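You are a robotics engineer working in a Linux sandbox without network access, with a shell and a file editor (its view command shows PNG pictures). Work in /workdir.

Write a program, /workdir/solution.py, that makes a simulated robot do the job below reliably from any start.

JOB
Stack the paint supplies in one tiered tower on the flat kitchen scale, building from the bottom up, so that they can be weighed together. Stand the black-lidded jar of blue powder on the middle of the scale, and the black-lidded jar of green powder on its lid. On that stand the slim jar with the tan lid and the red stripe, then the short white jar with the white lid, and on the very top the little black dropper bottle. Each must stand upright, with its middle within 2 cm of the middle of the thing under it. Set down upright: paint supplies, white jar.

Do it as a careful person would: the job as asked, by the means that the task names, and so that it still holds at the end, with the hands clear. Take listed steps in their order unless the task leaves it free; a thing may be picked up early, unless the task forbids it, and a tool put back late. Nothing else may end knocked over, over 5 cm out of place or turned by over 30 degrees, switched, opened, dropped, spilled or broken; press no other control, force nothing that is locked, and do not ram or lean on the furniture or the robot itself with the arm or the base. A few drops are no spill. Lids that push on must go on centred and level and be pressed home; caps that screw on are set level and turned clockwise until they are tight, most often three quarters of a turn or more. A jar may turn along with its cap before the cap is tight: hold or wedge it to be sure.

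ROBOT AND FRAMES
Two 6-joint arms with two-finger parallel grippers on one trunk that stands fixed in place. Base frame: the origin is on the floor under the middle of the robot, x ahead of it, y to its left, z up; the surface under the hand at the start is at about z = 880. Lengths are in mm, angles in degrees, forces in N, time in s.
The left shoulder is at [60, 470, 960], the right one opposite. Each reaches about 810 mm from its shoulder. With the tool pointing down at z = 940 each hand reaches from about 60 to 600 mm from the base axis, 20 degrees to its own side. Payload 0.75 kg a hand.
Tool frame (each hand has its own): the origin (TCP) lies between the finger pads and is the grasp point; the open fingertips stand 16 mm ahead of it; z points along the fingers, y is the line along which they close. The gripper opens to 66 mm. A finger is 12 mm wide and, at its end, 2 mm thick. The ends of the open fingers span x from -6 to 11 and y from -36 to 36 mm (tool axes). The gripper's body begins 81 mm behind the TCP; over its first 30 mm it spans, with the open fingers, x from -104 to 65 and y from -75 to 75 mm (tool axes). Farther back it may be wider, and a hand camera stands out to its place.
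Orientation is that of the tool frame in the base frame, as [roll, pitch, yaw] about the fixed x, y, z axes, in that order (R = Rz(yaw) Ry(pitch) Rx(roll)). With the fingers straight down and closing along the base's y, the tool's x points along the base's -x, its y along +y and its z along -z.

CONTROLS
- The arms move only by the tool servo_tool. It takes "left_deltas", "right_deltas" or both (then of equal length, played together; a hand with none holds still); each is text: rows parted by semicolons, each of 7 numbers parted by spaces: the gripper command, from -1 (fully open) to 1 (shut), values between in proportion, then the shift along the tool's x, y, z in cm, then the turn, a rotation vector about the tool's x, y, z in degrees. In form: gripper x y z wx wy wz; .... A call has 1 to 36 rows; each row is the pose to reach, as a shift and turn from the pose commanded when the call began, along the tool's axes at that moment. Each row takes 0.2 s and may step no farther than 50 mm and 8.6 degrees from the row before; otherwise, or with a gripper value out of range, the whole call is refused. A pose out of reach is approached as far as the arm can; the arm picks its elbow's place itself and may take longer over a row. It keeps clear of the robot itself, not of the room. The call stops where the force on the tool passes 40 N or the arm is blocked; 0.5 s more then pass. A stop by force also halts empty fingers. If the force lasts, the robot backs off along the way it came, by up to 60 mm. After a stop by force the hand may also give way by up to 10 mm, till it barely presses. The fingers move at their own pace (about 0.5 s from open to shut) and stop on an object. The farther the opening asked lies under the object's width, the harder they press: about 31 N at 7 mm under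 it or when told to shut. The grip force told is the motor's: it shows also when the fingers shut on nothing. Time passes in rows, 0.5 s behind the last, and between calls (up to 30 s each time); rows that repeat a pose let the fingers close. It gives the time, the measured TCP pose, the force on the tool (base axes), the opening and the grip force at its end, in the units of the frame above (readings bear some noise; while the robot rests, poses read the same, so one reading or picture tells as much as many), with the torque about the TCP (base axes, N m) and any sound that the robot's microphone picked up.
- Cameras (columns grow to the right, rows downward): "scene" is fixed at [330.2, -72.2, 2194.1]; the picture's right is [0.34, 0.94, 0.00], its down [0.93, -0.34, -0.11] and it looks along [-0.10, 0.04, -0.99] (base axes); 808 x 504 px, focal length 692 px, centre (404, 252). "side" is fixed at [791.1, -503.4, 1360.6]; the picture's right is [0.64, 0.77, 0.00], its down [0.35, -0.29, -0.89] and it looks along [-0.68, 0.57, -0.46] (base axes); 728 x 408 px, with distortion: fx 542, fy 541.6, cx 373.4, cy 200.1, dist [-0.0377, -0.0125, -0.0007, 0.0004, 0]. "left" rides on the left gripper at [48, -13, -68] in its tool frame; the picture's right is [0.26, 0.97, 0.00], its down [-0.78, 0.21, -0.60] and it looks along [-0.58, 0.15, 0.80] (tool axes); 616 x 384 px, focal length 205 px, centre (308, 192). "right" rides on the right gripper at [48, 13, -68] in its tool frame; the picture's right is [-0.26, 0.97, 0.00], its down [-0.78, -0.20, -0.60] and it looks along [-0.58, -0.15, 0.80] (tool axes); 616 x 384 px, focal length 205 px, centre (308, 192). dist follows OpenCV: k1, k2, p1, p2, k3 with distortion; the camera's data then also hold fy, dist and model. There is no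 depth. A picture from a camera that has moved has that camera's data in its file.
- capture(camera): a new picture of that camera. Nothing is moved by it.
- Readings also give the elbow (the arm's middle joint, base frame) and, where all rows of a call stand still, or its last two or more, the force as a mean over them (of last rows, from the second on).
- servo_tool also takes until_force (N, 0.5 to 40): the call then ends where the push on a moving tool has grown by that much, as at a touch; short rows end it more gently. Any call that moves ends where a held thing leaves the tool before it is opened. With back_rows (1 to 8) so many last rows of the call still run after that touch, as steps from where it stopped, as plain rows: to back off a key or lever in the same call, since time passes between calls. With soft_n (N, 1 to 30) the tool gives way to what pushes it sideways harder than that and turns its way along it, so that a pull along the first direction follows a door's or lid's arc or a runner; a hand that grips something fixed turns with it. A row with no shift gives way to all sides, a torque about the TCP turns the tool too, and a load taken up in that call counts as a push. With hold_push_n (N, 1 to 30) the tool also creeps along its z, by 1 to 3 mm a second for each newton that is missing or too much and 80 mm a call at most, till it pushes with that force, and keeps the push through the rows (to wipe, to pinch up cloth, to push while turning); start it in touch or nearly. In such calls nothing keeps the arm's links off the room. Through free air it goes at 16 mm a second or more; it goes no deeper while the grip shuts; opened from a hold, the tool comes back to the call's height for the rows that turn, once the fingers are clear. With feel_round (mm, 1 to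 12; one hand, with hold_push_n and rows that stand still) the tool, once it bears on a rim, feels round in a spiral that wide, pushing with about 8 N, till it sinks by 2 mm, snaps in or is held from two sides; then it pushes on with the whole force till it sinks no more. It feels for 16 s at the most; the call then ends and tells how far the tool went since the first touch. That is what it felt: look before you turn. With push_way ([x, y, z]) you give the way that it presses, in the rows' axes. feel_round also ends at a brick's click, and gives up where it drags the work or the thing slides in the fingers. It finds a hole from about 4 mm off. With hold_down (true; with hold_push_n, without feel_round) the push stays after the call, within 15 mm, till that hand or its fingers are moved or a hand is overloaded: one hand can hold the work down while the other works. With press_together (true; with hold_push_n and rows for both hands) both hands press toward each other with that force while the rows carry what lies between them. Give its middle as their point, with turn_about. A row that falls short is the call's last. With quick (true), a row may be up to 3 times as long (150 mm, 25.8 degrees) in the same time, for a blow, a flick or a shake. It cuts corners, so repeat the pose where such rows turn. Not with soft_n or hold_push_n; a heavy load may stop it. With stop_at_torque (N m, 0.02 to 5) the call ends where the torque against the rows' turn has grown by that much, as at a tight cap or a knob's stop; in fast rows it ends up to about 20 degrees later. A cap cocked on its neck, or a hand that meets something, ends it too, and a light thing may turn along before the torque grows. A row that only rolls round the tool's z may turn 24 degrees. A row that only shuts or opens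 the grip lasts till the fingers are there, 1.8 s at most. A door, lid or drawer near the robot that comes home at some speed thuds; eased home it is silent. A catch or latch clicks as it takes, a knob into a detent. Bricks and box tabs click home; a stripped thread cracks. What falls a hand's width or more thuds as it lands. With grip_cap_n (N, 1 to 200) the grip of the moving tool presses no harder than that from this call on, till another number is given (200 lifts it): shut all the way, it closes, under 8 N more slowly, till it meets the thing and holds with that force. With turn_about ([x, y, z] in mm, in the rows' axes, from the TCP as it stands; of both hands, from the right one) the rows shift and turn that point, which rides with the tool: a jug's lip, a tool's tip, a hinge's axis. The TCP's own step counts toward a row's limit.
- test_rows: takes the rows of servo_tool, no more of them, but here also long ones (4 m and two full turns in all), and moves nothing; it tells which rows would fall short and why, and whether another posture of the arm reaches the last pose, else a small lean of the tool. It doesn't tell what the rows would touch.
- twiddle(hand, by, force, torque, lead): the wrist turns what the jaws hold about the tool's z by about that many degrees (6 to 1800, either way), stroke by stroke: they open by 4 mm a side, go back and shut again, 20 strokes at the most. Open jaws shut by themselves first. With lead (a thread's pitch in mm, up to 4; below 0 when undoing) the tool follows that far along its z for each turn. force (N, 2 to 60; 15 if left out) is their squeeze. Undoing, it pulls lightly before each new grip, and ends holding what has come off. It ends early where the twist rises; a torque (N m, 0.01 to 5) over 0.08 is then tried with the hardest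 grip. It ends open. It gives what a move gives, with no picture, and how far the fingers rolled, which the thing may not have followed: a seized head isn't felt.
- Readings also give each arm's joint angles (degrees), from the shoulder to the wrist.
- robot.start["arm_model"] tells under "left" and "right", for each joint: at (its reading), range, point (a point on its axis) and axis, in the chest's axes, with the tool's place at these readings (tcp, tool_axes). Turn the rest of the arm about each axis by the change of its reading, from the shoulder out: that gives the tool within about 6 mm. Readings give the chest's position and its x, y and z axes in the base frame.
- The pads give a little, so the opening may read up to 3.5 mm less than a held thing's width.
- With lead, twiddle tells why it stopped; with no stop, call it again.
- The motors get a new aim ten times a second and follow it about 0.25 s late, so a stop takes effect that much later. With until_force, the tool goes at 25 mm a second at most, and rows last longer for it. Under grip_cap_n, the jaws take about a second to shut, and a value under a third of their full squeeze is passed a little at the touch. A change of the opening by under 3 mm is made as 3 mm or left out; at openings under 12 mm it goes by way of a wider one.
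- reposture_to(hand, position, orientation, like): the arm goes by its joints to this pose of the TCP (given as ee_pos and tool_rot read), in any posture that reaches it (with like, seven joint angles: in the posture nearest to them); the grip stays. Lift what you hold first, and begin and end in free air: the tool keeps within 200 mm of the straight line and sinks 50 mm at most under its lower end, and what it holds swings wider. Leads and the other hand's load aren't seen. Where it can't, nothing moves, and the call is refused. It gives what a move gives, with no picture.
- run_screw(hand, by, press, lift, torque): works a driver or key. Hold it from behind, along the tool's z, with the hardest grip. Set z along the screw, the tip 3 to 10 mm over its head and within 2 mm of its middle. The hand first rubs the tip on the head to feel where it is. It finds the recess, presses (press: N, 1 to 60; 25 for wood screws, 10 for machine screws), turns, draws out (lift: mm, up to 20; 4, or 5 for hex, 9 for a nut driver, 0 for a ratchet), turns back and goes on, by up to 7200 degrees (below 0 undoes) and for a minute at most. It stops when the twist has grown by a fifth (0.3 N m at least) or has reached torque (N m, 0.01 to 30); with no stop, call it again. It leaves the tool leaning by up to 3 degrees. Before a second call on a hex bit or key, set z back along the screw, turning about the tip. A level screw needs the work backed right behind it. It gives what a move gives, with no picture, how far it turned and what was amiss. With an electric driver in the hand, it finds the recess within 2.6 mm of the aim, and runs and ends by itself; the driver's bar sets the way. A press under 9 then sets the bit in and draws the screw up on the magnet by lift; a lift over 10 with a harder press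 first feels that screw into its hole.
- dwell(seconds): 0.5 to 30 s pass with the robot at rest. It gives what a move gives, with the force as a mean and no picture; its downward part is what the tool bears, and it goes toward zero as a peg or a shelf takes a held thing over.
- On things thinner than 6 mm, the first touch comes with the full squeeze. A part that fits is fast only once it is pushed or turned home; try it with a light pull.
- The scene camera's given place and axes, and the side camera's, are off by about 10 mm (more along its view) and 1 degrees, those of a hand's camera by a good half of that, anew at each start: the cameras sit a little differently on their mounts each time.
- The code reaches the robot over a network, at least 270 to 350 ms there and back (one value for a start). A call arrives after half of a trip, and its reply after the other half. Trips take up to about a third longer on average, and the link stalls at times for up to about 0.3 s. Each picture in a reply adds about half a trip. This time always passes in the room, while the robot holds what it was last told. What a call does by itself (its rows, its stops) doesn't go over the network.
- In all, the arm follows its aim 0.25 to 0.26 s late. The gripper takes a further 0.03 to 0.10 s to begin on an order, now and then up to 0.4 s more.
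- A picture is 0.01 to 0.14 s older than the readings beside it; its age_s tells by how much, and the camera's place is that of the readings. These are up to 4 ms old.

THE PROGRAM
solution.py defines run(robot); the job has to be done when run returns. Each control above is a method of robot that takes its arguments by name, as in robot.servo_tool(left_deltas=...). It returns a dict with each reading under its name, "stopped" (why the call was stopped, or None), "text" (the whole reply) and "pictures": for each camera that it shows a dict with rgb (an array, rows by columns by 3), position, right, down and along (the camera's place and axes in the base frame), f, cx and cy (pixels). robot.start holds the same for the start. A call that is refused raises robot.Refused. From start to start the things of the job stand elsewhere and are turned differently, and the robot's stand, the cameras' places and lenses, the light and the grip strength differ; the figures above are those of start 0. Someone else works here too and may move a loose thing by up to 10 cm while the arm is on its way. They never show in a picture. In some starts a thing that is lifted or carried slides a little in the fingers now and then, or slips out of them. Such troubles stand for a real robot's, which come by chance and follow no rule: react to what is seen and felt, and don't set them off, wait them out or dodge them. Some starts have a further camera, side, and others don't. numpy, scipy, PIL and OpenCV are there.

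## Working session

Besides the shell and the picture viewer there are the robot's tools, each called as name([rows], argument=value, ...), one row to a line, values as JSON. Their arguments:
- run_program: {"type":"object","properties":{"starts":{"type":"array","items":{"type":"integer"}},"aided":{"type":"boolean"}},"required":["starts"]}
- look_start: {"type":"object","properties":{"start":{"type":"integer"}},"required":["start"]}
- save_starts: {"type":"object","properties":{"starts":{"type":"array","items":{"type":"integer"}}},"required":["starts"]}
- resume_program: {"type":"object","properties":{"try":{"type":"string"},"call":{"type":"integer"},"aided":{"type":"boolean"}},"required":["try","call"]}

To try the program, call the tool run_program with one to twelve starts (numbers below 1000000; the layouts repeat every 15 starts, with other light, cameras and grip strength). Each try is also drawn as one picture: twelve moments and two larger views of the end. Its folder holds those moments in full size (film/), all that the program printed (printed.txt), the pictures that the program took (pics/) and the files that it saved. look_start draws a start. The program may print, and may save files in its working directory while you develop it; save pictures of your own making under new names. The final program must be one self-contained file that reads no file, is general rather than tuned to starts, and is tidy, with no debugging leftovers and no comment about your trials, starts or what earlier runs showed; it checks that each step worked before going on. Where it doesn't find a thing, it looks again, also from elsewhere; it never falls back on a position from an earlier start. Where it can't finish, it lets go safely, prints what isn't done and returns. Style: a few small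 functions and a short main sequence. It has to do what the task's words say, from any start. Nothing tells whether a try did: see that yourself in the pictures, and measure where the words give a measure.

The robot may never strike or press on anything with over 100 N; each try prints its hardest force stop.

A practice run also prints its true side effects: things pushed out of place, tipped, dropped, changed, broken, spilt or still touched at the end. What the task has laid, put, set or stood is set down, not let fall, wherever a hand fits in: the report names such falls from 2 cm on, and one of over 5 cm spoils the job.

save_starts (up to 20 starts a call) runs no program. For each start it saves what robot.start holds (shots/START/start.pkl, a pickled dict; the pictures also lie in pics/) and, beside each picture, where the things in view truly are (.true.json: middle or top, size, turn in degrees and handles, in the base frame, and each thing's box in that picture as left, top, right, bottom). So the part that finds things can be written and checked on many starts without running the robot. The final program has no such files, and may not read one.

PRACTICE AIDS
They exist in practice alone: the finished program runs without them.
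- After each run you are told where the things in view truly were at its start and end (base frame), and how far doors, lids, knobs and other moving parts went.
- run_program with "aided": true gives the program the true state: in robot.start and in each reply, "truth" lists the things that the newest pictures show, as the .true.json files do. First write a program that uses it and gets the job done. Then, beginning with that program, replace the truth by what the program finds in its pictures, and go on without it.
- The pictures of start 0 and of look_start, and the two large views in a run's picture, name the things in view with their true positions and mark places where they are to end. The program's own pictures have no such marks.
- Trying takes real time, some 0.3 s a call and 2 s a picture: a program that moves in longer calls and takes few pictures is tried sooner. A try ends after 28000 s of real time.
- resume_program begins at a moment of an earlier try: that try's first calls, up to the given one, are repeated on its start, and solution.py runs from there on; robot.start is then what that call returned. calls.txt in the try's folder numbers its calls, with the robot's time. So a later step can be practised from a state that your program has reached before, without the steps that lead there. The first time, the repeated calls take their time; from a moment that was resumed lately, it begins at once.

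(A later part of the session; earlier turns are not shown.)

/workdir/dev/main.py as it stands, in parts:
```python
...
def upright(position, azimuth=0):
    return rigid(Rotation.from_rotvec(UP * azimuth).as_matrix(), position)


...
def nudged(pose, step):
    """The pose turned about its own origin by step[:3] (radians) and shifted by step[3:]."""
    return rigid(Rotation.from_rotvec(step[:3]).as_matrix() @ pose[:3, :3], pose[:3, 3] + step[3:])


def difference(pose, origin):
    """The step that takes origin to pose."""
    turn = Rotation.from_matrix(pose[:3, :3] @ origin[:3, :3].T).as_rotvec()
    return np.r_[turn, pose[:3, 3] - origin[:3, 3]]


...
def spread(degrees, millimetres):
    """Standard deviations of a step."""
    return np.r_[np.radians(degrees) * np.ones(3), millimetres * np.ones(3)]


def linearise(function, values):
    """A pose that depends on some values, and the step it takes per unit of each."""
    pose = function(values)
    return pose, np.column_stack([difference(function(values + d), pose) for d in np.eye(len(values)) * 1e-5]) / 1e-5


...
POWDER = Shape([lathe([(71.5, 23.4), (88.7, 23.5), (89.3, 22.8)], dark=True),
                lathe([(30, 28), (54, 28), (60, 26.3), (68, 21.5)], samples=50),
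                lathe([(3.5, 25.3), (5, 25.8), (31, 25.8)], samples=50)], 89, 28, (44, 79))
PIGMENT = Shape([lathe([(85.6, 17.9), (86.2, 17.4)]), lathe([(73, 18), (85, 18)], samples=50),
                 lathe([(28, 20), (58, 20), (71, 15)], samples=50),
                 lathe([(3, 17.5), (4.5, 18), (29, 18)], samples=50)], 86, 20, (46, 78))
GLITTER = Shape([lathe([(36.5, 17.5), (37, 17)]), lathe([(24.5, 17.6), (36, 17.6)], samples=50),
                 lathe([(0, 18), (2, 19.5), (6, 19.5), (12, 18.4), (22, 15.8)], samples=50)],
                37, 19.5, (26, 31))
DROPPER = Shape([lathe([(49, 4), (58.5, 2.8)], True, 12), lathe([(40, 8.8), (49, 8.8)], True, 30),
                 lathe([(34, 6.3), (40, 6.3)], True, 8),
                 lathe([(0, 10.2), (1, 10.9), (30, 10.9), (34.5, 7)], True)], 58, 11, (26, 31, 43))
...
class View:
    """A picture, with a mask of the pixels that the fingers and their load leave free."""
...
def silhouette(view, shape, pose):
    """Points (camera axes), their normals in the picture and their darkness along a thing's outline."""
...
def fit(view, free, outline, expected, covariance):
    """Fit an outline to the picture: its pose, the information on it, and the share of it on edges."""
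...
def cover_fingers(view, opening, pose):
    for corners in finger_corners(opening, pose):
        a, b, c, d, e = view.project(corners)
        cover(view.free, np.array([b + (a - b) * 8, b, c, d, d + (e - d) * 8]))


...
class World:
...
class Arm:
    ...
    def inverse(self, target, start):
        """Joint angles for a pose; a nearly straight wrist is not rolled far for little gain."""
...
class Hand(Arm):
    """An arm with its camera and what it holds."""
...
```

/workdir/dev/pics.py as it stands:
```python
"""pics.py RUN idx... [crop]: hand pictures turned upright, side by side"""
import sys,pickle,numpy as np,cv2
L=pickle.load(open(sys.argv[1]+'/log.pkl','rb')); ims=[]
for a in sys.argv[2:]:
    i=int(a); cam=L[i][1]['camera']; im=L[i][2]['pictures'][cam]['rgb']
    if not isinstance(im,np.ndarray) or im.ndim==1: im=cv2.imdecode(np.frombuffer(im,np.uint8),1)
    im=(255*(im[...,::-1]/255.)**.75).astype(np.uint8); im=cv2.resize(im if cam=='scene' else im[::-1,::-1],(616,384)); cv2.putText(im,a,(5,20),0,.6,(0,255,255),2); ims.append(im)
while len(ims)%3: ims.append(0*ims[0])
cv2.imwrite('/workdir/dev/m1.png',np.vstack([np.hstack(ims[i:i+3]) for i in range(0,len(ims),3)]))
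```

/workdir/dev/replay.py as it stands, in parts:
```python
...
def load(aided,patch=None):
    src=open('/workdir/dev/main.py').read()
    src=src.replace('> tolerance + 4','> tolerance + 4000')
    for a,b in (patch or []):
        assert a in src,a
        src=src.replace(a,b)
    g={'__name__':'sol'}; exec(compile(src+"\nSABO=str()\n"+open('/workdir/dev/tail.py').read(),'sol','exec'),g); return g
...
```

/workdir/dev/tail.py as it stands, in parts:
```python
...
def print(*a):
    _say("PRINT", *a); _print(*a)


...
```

```bash
cd /workdir; for r in runs/017_start{8,10,11,12,13}; do echo == $r; grep -E "SABO|PRINT|PLAN|FIND|NEG" $r/trace.txt | awk '/FIND/{n++; if(n<=6) next} {print}' | cut -c1-190; done
```

```text
== runs/017_start8
[5] PLAN blue powder jar left cost 5.2 height 44 tilt 45 q [ 47.7 -19.9 151.3   1.    3.3  -1. ] spot [379.1  -0.6 897.9]   offs []
[11]   sight left slim ja NEG s=0.25 chi=-1.0 d=496 miss [-0.1  2.8 -0.4] err [-0.6 -0.6  0.1] tilt 0
[20] PRINT the blue powder jar has slid far in the hand
[55] PLAN blue powder jar left cost 5.0 height 44 tilt 50 q [ 47.1 -21.9 149.7  -0.8  12.2   0.9] spot [381.1  -0.9 898. ]   offs []
[86] PLAN green powder jar right cost 7.5 height 44 tilt 50 q [ 30.4   8.1 116.8  -0.4  14.9   0.5] spot [381.2  -0.  987. ]   offs [1.7]
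[117] PLAN slim jar right cost 7.1 height 46 tilt 45 q [ 43.2   6.4 121.3  -1.3   7.6   1.4] spot [ 381.6   -0.5 1075.7]   offs [1.3 0.7]
[151] PLAN white jar left cost 10.3 height 26 tilt 40 q [ 36.7  14.1 118.8  -0.   -3.1  -0.2] spot [ 381.7   -3.5 1162.1]   offs [0.8 0.4 3.1]
[164] SABO drop white jar 19 8
[170] PRINT the white jar is not in the hand
[180] FIND white jar err [ 13.  -13.7  28.5] tilt 94 35 [(0.43, 0, 'L', [445, 200, 899]), (0.32, 1, 'L', [438, 200, 900]), (0.23, 1, 'L', [401, 263, 900])]
[180] PLAN white jar left cost 22.5 height 26 tilt 20 q [ 30.1  12.6 108.4  14.1  40.3 144.9] spot [ 381.6   -3.3 1162.3]  LYING offs [1.  0.6 3.1]
[222] PLAN dropper bottle left cost 8.6 height 26 tilt 30 q [ 28.9   0.6 148.2  -0.5 -29.1   0.3] spot [ 384.6   -6.1 1199.6]   offs [1.2 0.7 2.9 4.9]
[237] SABO drop dropper bottle -9 -4
[243] PRINT the dropper bottle is not in the hand
[253]   sight right white j NEG s=0.29 chi=-1.0 d=464 miss [ 0.   0.8 -0.6] err [ 0.6 -1.9 -0.2] tilt 0
[253] FIND dropper bottle err [-4.6 20.4 14.9] tilt 91 25 [(0.95, 0, 'L', [402, 259, 891]), (0.36, 0, 'L', [422, 213, 891]), (0.22, 0, 'L', [295, -29, 891])]
[253] PLAN dropper bottle left cost 17.8 height 26 tilt 20 q [ 38.8  31.1  78.5 -10.5  90.2 -27.3] spot [ 384.6   -5.9 1199.8]  LYING offs [1.4 0.6 2.9 4.7]
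[286]   sight right white j NEG s=0.25 chi=-1.0 d=463 miss [-0.3 -1.3  1.6] err [ 0.4 -1.4 -0. ] tilt 0
[286] PRINT The tower is complete.
== runs/017_start10
[5] PLAN blue powder jar left cost 4.8 height 44 tilt 45 q [ 23.4 -27.8 156.9  -1.4   5.7   1.3] spot [298.7  59.1 897.9]   offs []
[20] SABO drop blue powder jar 3 -21
[26] PRINT the blue powder jar is not in the hand
[36]   sight left dropper NEG s=0.23 chi=-1.0 d=403 miss [-1.  -2.6  0.4] err [ 6.4 -5.1 -0. ] tilt 0
[36] FIND blue powder jar err [ 6.2 -5.9 -0. ] tilt 0 8 [(0.76, 0, '', [321, 354, 880]), (-1.0, 0, '', [560, -46, 880]), (-1.0, 0, '', [534, 393, 880])]
[36] PLAN blue powder jar left cost 4.8 height 44 tilt 45 q [ 23.9 -27.8 156.9  -1.8   5.9   1.8] spot [299.1  56.7 898. ]   offs []
[71] PLAN green powder jar right cost 11.0 height 79 tilt 60 q [ 36.8   6.  107.1  19.3  41.6 -38. ] spot [301.2  58.3 987. ]   offs [3.8]
[103] PLAN slim jar right cost 6.4 height 46 tilt 45 q [ 52.2   0.2 129.1   4.6   6.2  -5.4] spot [ 300.6   57.7 1075.9]   offs [4.4 2.4]
[141] PLAN white jar left cost 9.8 height 26 tilt 50 q [ 31.7  10.9 117.5  -1.9  11.3   1.8] spot [ 296.5   54.5 1162.1]   offs [4.6 2.3 5.8]
[157] SABO drop white jar 8 2
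[163] PRINT the white jar is not in the hand
[173] FIND white jar NOT 34 [(0.24, 2, 'L', [672, -186, 900]), (0.22, 0, 'L', [546, 547, 899]), (0.15, 1, 'L', [636, 405, 900])]
[178] FIND white jar NOT 34 [(0.31, 2, 'L', [648, -184, 900]), (0.25, 0, 'L', [546, 547, 899]), (0.22, 2, 'L', [618, -198, 900])]
[183] FIND white jar err [-7.5  6.1 29.4] tilt 94 35 [(0.42, 1, 'L', [372, 311, 900]), (0.31, 2, 'L', [652, -184, 899]), (0.25, 0, 'L', [547, 547, 900])]
[183] PLAN dropper bottle left cost 14.5 height 43 tilt 60 q [ 37.3   4.3 117.9 -36.3  55.5  95.8] spot [305. 245. 880.] RELAY  offs [4.9 2.1 6.3]
[223] PLAN white jar left cost 13.4 height 26 tilt 20 q [29.4 24.9 89.6 -3.6 88.6 -7.7] spot [ 297.2   53.6 1162.3]  LYING offs [5.  2.2 6.4]
[225]   sight left white j NEG s=0.28 chi=-1.0 d=220 miss [ 2.1 -8.  -1.9] err [-5.6  6.6 30.5] tilt 94
[225] PRINT the white jar is not where it was
[235] FIND white jar NOT 34 [(0.26, 2, 'L', [638, -201, 900]), (0.22, 0, 'L', [547, 547, 900]), (0.2, 0, 'L', [614, 549, 900])]
[240] FIND white jar err [ 256.4 -496.3   30.1] tilt 94 35 [(0.37, 2, 'L', [639, -190, 900]), (0.35, 2, 'L', [626, -197, 900]), (0.2, 1, 'L', [544, 404, 900])]
[240] PRINT no hand can get the white jar to its place
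[246] PRINT Not stacked: white jar, dropper bottle
== runs/017_start11
[5] PLAN blue powder jar left cost 4.6 height 44 tilt 50 q [ 22.6 -30.5 155.4  -2.9  15.1   3.2] spot [374.4  49.2 897.9]   offs []
[39] PLAN green powder jar right cost 8.3 height 44 tilt 55 q [ 46.3  11.9 109.1 -17.4  26.1  26.7] spot [375.4  48.5 986.8]   offs [1.7]
[76] PLAN slim jar right cost 5.6 height 46 tilt 40 q [ 37.5 -10.9 145.6   1.1  -4.5  -1. ] spot [ 377.2   50.7 1075.5]   offs [2.9 2.9]
[108] PLAN white jar left cost 9.6 height 26 tilt 45 q [ 32.1   8.6 124.1  -2.5   2.2   2.4] spot [ 376.9   48.8 1161.7]   offs [2.9 3.3 2.9]
[147] PLAN dropper bottle left cost 7.6 height 26 tilt 40 q [ 22.7  -7.9 148.8   2.2 -11.   -2.1] spot [ 377.    48.4 1198.8]   offs [2.9 3.2 2.7 0.5]
[163] SABO drop dropper bottle 18 -13
[169] PRINT the dropper bottle is not in the hand
[179] FIND dropper bottle err [-7.2  0.4 -0. ] tilt 0 8 [(0.95, 0, '', [380, 334, 880]), (0.33, 0, '', [415, 54, 880]), (0.17, 0, '', [591, -259, 880])]
[179] PLAN dropper bottle left cost 7.4 height 26 tilt 40 q [ 23.2 -10.  151.1   2.1 -11.3  -2. ] spot [ 377.4   48.1 1198.9]   offs [2.9 3.1 2.6 0.7]
[192] SABO drop dropper bottle 23 6
[198] PRINT the dropper bottle is not in the hand
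[208] FIND dropper bottle err [-5.8  0.8 -0. ] tilt 0 8 [(0.84, 0, '', [377, 347, 880]), (0.35, 0, '', [415, 54, 880]), (0.05, 0, '', [591, -258, 880])]
[208] PLAN dropper bottle left cost 7.3 height 26 tilt 40 q [ 21.3 -11.5 152.6   1.7 -11.4  -1.7] spot [ 377.6   48.  1198.9]   offs [2.9 2.9 2.6 0.8]
[242]   sight left white j NEG s=0.29 chi=-1.0 d=433 miss [-1.   0.7 -0.5] err [-3.2 -1.1 -1. ] tilt 0
[242] PRINT The tower is complete.
== runs/017_start12
[5] PLAN blue powder jar left cost 5.5 height 44 tilt 50 q [ 18.4 -14.3 143.3  -1.4  11.    1.5] spot [418.4  34.6 897.8]   offs []
[19] SABO drop blue powder jar 25 -4
[25] PRINT the blue powder jar is not in the hand
[35] FIND blue powder jar err [ 1.8 -1.7  0. ] tilt 0 8 [(0.91, 0, '', [371, 368, 880]), (-1.0, 0, '', [708, 616, 880]), (-1.0, 0, '', [419, 32, 898])]
[35] PLAN blue powder jar left cost 5.3 height 44 tilt 45 q [ 18.4 -18.2 149.9  -1.1   3.3   1.2] spot [418.7  31.6 897.7]   offs []
[67] PLAN green powder jar right cost 10.1 height 79 tilt 50 q [37.3 16.6 96.7 -0.7 26.8  0.9] spot [419.   28.9 986.8]   offs [2.9]
[84] SABO drop green powder jar 12 -9
[90] PRINT the green powder jar is not in the hand
[100] FIND green powder jar err [ 0.1 -5.1  0. ] tilt 0 8 [(0.78, 0, '', [486, -159, 880]), (-1.0, 0, '', [707, 615, 880]), (-1.0, 0, '', [473, -116, 880])]
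[100] PLAN green powder jar right cost 9.9 height 79 tilt 50 q [ 36.3  13.5 101.3  -0.7  25.3   0.7] spot [419.1  29.1 986.7]   offs [3.4]
[133] PLAN slim jar right cost 6.6 height 46 tilt 40 q [ 43.3   1.8 130.7   2.   -2.2  -2.1] spot [ 419.    29.3 1075.5]   offs [3.8 0.4]
[170] PLAN white jar left cost 11.0 height 26 tilt 40 q [ 29.   16.3 115.    0.5  -1.4  -0.6] spot [ 420.5   29.5 1162. ]   offs [3.7 0.8 1.6]
[203]   sight left white j NEG s=0.30 chi=-1.0 d=471 miss [-1.3  1.7 -2.5] err [ 0.9 -3.6 -0.9] tilt 0
[203] PLAN dropper bottle left cost 8.9 height 26 tilt 30 q [ 19.7   4.1 142.6  -0.2 -26.9   0.1] spot [ 422.8   28.4 1199.2]   offs [3.7 1.2 1.8 2. ]
[235] PRINT The tower is complete.
== runs/017_start13
[5] PLAN blue powder jar left cost 5.9 height 44 tilt 45 q [ 40.4 -12.6 144.9   0.7   2.5  -0.9] spot [342.7 -37.8 897.8]   offs []
[18] SABO drop blue powder jar -12 18
[24] PRINT the blue powder jar is not in the hand
[34] FIND blue powder jar err [-42.2   4.9  37.9] tilt 90 35 [(0.5, 0, 'L', [373, 236, 908]), (0.15, 0, 'L', [596, 380, 908]), (0.14, 1, 'L', [586, 525, 908])]
[34] PLAN dropper bottle left cost 15.3 height 31 tilt 60 q [ 14.6   7.9 115.7  36.6  53.4 -96. ] spot [340. 105. 880.] RELAY  offs []
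[73] PLAN blue powder jar left cost 13.3 height 44 tilt 20 q [25.8 28.  82.3 16.5 85.7 17.2] spot [341.  -36.2 897.7]  LYING offs []
[110] PLAN green powder jar right cost 8.3 height 79 tilt 55 q [ 41.3  -1.6 119.1  -0.8  27.5   0.8] spot [343.  -39.4 986.8]   offs [4.]
[126] SABO drop green powder jar 17 23
[132] PRINT the green powder jar is not in the hand
[142] FIND green powder jar err [ 1.2 -0.3  0. ] tilt 0 8 [(0.87, 0, '', [356, -180, 880]), (0.01, 0, '', [347, -168, 880]), (-1.0, 0, '', [402, -29, 898])]
[142] PLAN green powder jar right cost 8.4 height 79 tilt 55 q [ 44.4  -4.5 122.5   0.1  27.   -0.1] spot [343.3 -41.3 986.8]   offs [6.3]
[174] PLAN slim jar right cost 5.2 height 46 tilt 50 q [ 35.7 -15.2 143.5   0.   11.8  -0.1] spot [ 343.2  -41.  1075.7]   offs [7. 1.]
[209] PLAN white jar left cost 9.4 height 26 tilt 35 q [ 36.7  13.6 122.2   1.7 -10.7  -1.9] spot [ 343.2  -42.3 1162.1]   offs [7.  1.5 2.1]
[244]   sight right white j NEG s=0.27 chi=-1.0 d=429 miss [ 1.2 -4.4  2.5] err [-1.6 -0.7 -0.7] tilt 0
[244] PLAN dropper bottle left cost 10.1 height 26 tilt 30 q [ 52.3   9.6 133.6   0.2 -23.1  -0.3] spot [ 344.5  -40.7 1199.3]   offs [6.9 1.6 1.6 1.5]
[248]   sight left blue po NEG s=0.19 chi=-1.0 d=259 miss [ 2.2 -1.3  0.7] err [-1.5 -0.8 -0.3] tilt 0
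[248]   sight left green p NEG s=0.15 chi=-1.0 d=246 miss [-0.1  4.2 -1. ] err [-1.3 -0.1 -0.7] tilt 0
[248]   sight left slim ja NEG s=0.14 chi=-1.0 d=268 miss [-1.1  1.6 -3. ] err [-1.6 -1.1 -0.8] tilt 0
[248]   sight left white j NEG s=0.10 chi=-1.0 d=315 miss [-1.2 -2.2  2.4] err [-1.4 -0.2 -0.6] tilt 0
[248]   sight left dropper NEG s=0.21 chi=-1.0 d=152 miss [-6.9 -0.1  0.2] err [ 0.1  0.9 -0.1] tilt 0
[248] PRINT the dropper bottle is not where it was
[258] FIND dropper bottle err [ 265.8 -189.3    7.4] tilt 0 35 [(0.43, 2, 'L', [601, -154, 891]), (0.43, 2, 'L', [599, -94, 891]), (0.35, 0, 'L', [426, -8, 909])]
[258] PRINT no hand can get the dropper bottle to its place
[264] PRINT Not stacked: dropper bottle
```

```bash
cd /workdir && sed -n '/^\[17\]/,/^\[21\]/p' runs/017_start8/trace.txt | cut -c1-170; sed -n '/^\[244\] PLAN/,/^\[249\]/p' runs/017_start13/trace.txt | cut -c1-170; python dev/show.py runs/017_start13 246 248 256 257
```

```text
[17]   grip 1 53.7
[18]   hold blue po open=53.7 s=0.66 foot [276.4 234.3 880.1] in [30.9  0.1 32.2] lean [-0.2  0.1] err [-0.6  0.3  0.1] tilt 0
[19]   glide [  0.    0.  109.9] left [-1.3  6.1  0.5] [0.5 0.  1.7] q [ 4.2 31.1 -3.6] F [4.0, -1.6, -11.6]
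[20]   hold blue po open=53.4 s=0.25 foot [271.9 229.1 945.2] in [62.5  0.4 63.6] lean [0.2 0.3] err [  0.9  -0.9 -17.8] tilt 2
[20] PRINT the blue powder jar has slid far in the hand
[21]   glide [-11.7   0.1  55. ] left [-0.2  1.2  0.1] [0.1 0.1 0.6] q [ 4.3 43.5 -3.7] F [0.4, -4.4, -9.3]
[244] PLAN dropper bottle left cost 10.1 height 26 tilt 30 q [ 52.3   9.6 133.6   0.2 -23.1  -0.3] spot [ 344.5  -40.7 1199.3]   offs [6.9 1.6 1.6 1.5]
[245]   swing left [ 0.4  2.6 -3.3] [0.5 0.  0.1] q [ 52.7 -19.9 135.1   0.6   2.6   0.9]
[246]   sight left blue po ok s=0.67 chi=3.3 d=295 miss [ 8.   0.6 -4.2] err [-1.4 -0.7 -0.2] tilt 0
[246]   sight left green p ok s=0.52 chi=3.6 d=270 miss [0.7 1.9 1.9] err [-1.3 -0.1 -0.6] tilt 0
[246]   sight left kitchen ok s=0.56 chi=10.4 d=300 miss [-3.5  0.9  2.3] err [-0.4  1.7 -0.5] tilt 0
[246]   sight left slim ja ok s=0.45 chi=0.8 d=271 miss [ 1.1  1.  -1.4] err [-1.7 -1.1 -0.8] tilt 0
[246]   sight left white j ok s=0.50 chi=0.9 d=299 miss [ 0.5  1.2 -0.2] err [-1.4 -0.2 -0.6] tilt 0
[247]   glide [ 21.9   5.4 -56.8] left [ 2.1  3.9 -1.4] [ 0.2 -0.3  0.3] q [ 2.6 -9.4 -1.1] F [0.0, -1.1, 8.9]
[248]   sight left blue po NEG s=0.19 chi=-1.0 d=259 miss [ 2.2 -1.3  0.7] err [-1.5 -0.8 -0.3] tilt 0
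[248]   sight left green p NEG s=0.15 chi=-1.0 d=246 miss [-0.1  4.2 -1. ] err [-1.3 -0.1 -0.7] tilt 0
[248]   sight left kitchen ok s=0.37 chi=32.2 d=259 miss [-2.5  3.2  1.4] err [-0.4  1.6 -0.4] tilt 0
[248]   sight left slim ja NEG s=0.14 chi=-1.0 d=268 miss [-1.1  1.6 -3. ] err [-1.6 -1.1 -0.8] tilt 0
[248]   sight left white j NEG s=0.10 chi=-1.0 d=315 miss [-1.2 -2.2  2.4] err [-1.4 -0.2 -0.6] tilt 0
[248]   sight left dropper NEG s=0.21 chi=-1.0 d=152 miss [-6.9 -0.1  0.2] err [ 0.1  0.9 -0.1] tilt 0
[248] PRINT the dropper bottle is not where it was
[249]   glide [-69.2  -0.1  60.2] left [ 0.2 -1.8  0.7] [-0.2 -0.2 -0.1] q [0.8 7.1 0.2] F [8.7, -11.7, -0.3]
```

View /workdir/dev/m1.png

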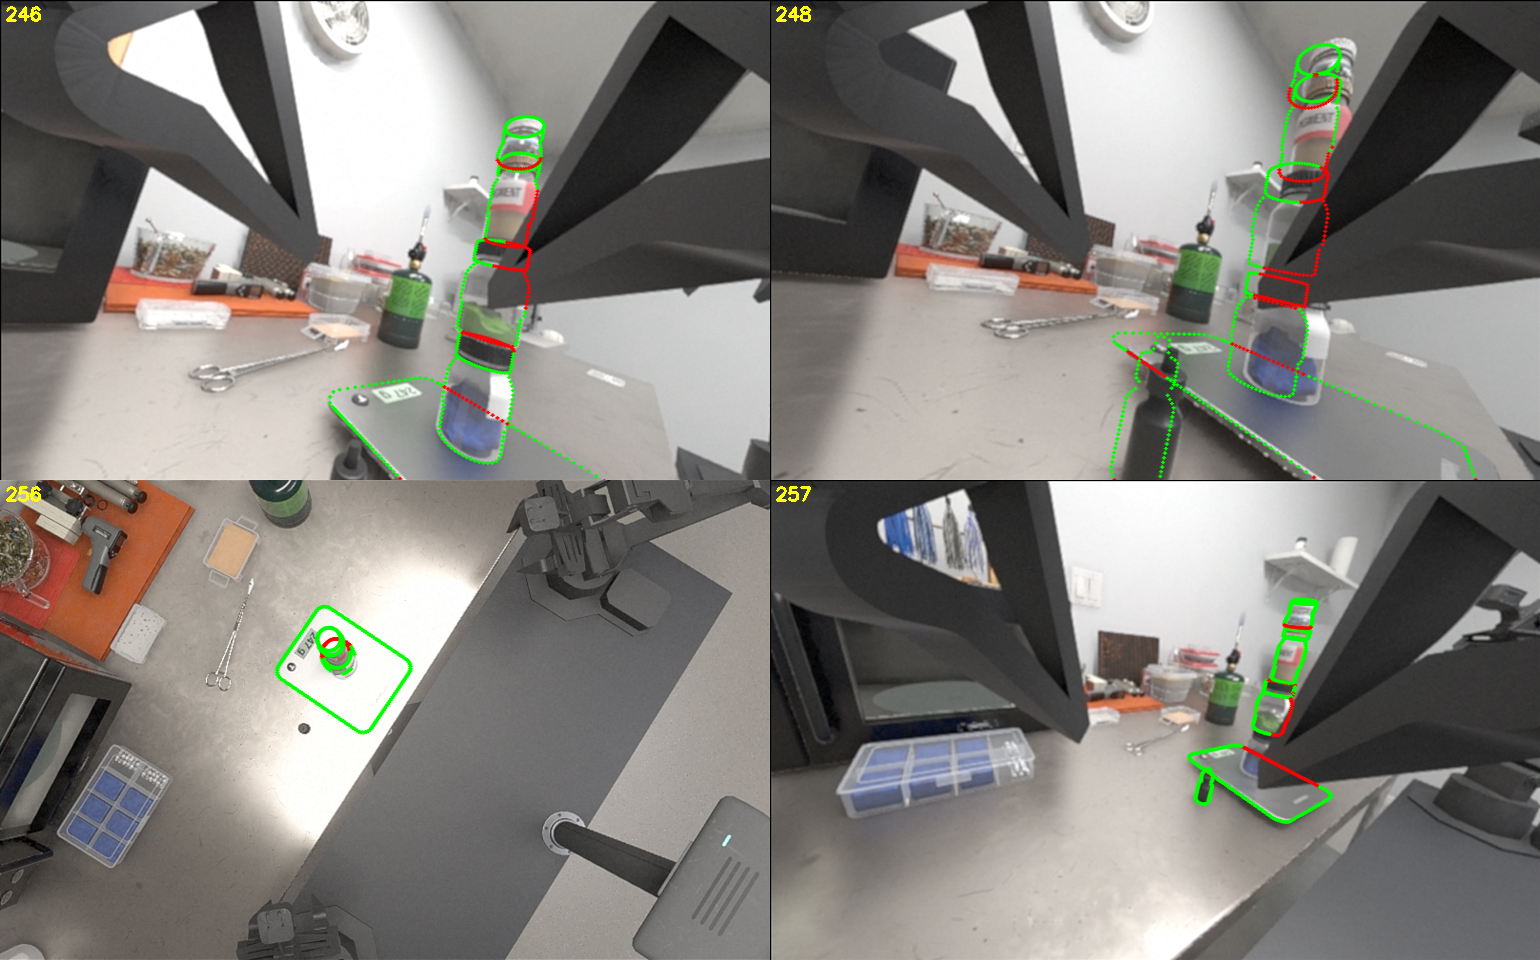

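```bash
cd /workdir && python - <<'E'
import pickle,numpy as np
np.set_printoptions(precision=3,suppress=True,linewidth=200)
L=pickle.load(open('runs/017_start13/log.pkl','rb'))
for i in range(244,251):
    n,kw,r=L[i]
    if n=='capture':
        p=r['pictures'][kw['camera']]; print(i,{k:v for k,v in p.items() if k!='rgb'}, r.get('t'))
    else: print(i,n,r['t'],r['left_joint angles'],r['left_ee_pos'],r['left_tool_rot'],r['left_wrist_force'],r['left_moment'],r['text'][:150].replace('\n','|'))
print(L[247][1])
E
python dev/pics.py runs/017_start13 246 248 && python -c "
import cv2; im=cv2.imread('/workdir/dev/m1.png'); cv2.imwrite('/workdir/dev/m1.png',cv2.resize(im[:,:1232],None,fx=1.5,fy=1.5))"
```

```text
244 {'position': array([ 113.3, -390.2, 1137.9]), 'right': array([-0.605,  0.782,  0.152]), 'down': array([0.337, 0.078, 0.938]), 'along': array([ 0.722,  0.619, -0.311]), 'f': 205.0, 'cx': 308.0, 'cy': 192.0, 'age_s': 0.119} None
245 servo_tool 436.6 [52.7, -19.8, 0.0, 135.0, 0.6, 2.6, 1.0] [303.8, 150.1, 1041.4] [-177.0, 62.2, 130.7] [-1.4, 1.9, 7.2] [0.31, 0.29, 0.03] t: 436.6|left_ee_pos: [303.8, 150.1, 1041.4]|left_tool_rot: [-177.0, 62.2, 130.7]|left_wrist_force: [-1.4, 1.9, 7.2]|left_moment: [0.31, 0.29, 0.03]|l
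246 {'position': array([ 244. ,  206.6, 1031.6]), 'right': array([ 0.684,  0.686, -0.248]), 'down': array([0.076, 0.272, 0.959]), 'along': array([ 0.726, -0.675,  0.134]), 'f': 205.0, 'cx': 308.0, 'cy': 192.0, 'age_s': 0.103} None
247 servo_tool 438.9 [52.5, -9.2, 0.0, 137.2, 3.0, -9.5, -1.5] [318.4, 135.7, 985.8] [-177.7, 61.5, 130.6] [0.0, -1.1, 8.9] [0.29, 0.34, 0.03] t: 438.9|left_ee_pos: [318.4, 135.7, 985.8]|left_tool_rot: [-177.7, 61.5, 130.6]|left_wrist_force: [0.0, -1.1, 8.9]|left_moment: [0.29, 0.34, 0.03]|le
248 {'position': array([258.1, 191.6, 976.3]), 'right': array([ 0.675,  0.697, -0.242]), 'down': array([0.076, 0.261, 0.963]), 'along': array([ 0.734, -0.668,  0.123]), 'f': 205.0, 'cx': 308.0, 'cy': 192.0, 'age_s': 0.126} None
249 servo_tool 442.3 [52.0, -30.1, 0.0, 141.8, 0.8, 7.0, 0.2] [278.4, 190.1, 1042.6] [-178.1, 61.3, 130.1] [8.7, -11.7, -0.3] [-0.25, -0.31, -0.02] t: 442.3|left_ee_pos: [278.4, 190.1, 1042.6]|left_tool_rot: [-178.1, 61.3, 130.1]|left_wrist_force: [8.7, -11.7, -0.3]|left_moment: [-0.25, -0.31, -0.
250 servo_tool 448.6 [45.6, -58.1, 0.0, 128.7, -1.2, 71.4, 1.6] [190.8, 342.2, 1111.6] [179.9, 38.1, 136.1] [3.1, -4.7, -5.3] [-0.3, -0.29, -0.03] t: 448.6|left_ee_pos: [190.8, 342.2, 1111.6]|left_tool_rot: [179.9, 38.1, 136.1]|left_wrist_force: [3.1, -4.7, -5.3]|left_moment: [-0.3, -0.29, -0.03]
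{'left_deltas': '-1.0000 1.2046 0.2604 1.1201 -0.2958 0.3446 -0.0229;-1.0000 2.1922 0.4198 2.2381 -0.4543 0.4453 0.0597;-1.0000 3.1780 0.5787 3.3569 -0.6045 0.5458 0.0207;-1.0000 4.1615 0.7555 4.4763 -0.8061 0.6442 -0.1720'}
```

View /workdir/dev/m1.png

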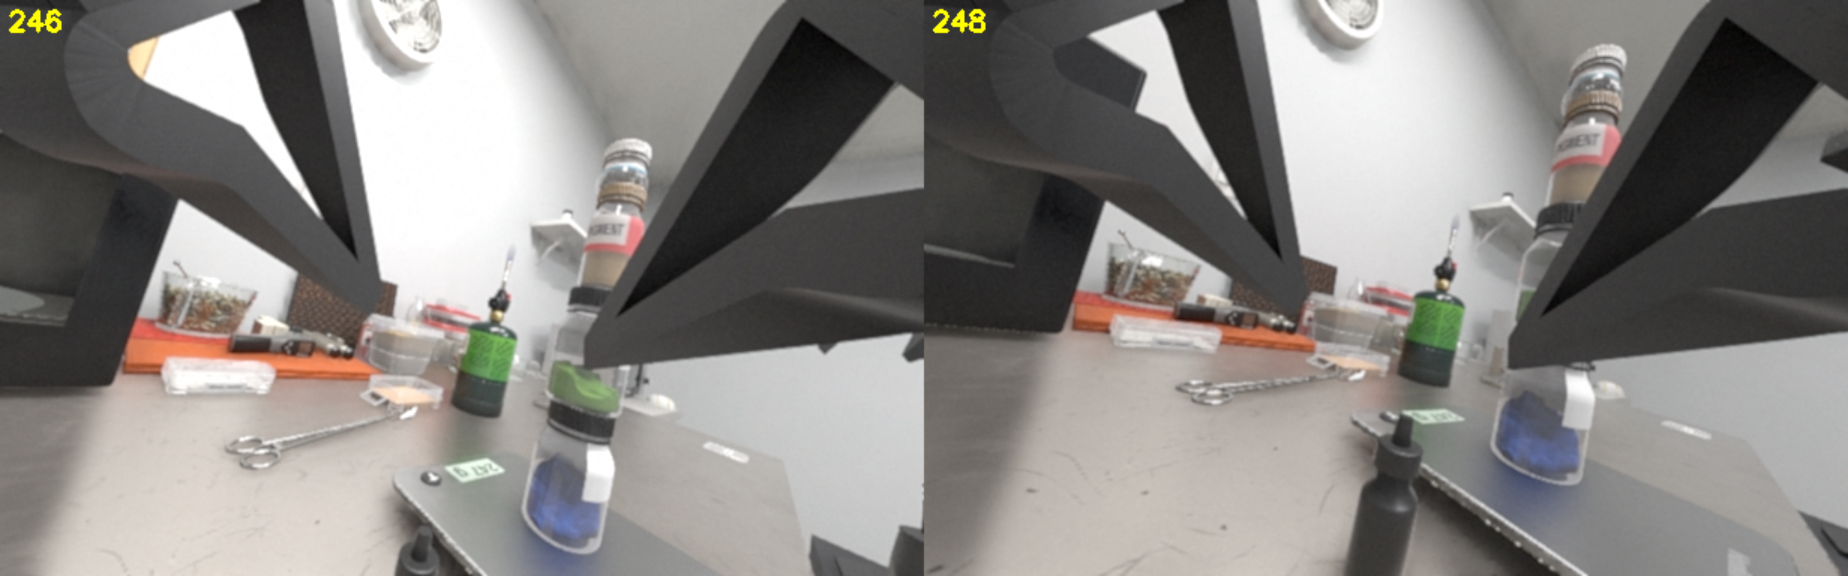

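```bash
cd /workdir && export OMP_NUM_THREADS=1 OPENBLAS_NUM_THREADS=1 && cat > /tmp/t.py <<'E'
import pickle,numpy as np
np.set_printoptions(precision=1,suppress=True,linewidth=200)
exec(open('/workdir/dev/main.py').read())
L=pickle.load(open('/workdir/runs/017_start13/log.pkl','rb'))
w=World(); robot=type('R',(),dict(start=L[0][2])); h=Hand(robot,'left',w.estimate)
T=L[256][2]['truth']; 
things=[(POWDER if 'powder paint' in t['name'] else PIGMENT if 'pigment' in t['name'] else GLITTER if 'glitter' in t['name'] else DROPPER, upright((*t['centre'][:2],t['foot_top_z'][0]))) for t in T if t['name'] in('powder paint jar','pigment jar','glitter jar','scent dropper')]
for i in (243,246,248,257):
    r=L[i][2]; v=View(r['pictures']['left']); cover_fingers(v,66,h.mount)
    told=v.told@h.told_mount@inv(h.mount); c=upright((345,0,1000))
    def outline(p):
        return [np.concatenate(b) for b in zip(*[silhouette(v,s,p@inv(c)@q) for s,q in things])]
    e,sl=linearise(lambda x:inv(nudged(told,x))@c,np.zeros(6))
    best=None
    for k in range(3):
        p,_,s=fit(v,v.free,outline,e if k==0 else p,sl@np.diag(spread(2/(1+k),8/(1+k))**2)@sl.T)
    d=difference(c@inv(p),told); print(i,'%.2f'%s,np.degrees(d[:3]),d[3:],np.degrees(h.inverse(v.told@h.told_mount,np.radians(L[i-1][2].get('left_joint angles',[48,-58,0,128,0,74,0]))[h.JOINTS])))
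E
python /tmp/t.py
```

```text
243 0.43 [3.4 1.4 0.8] [-5.2 -2.1 18.6] [ 48.2 -58.8 128.8   0.3  72.1   1.2]
246 0.44 [1.9 0.4 1.5] [-9.5 -8.9  1.2] [ 52.6 -19.6 135.1   0.9   2.3   0.5]
248 0.42 [2.8 0.2 0.8] [2.8 2.2 2.4] [ 52.4  -8.9 137.2   2.6  -9.9  -1.3]
257 0.40 [2.3 0.4 0.3] [ 1.9 -6.4  5.9] [ 48.3 -58.1 128.7  -0.4  73.8   0.3]
```

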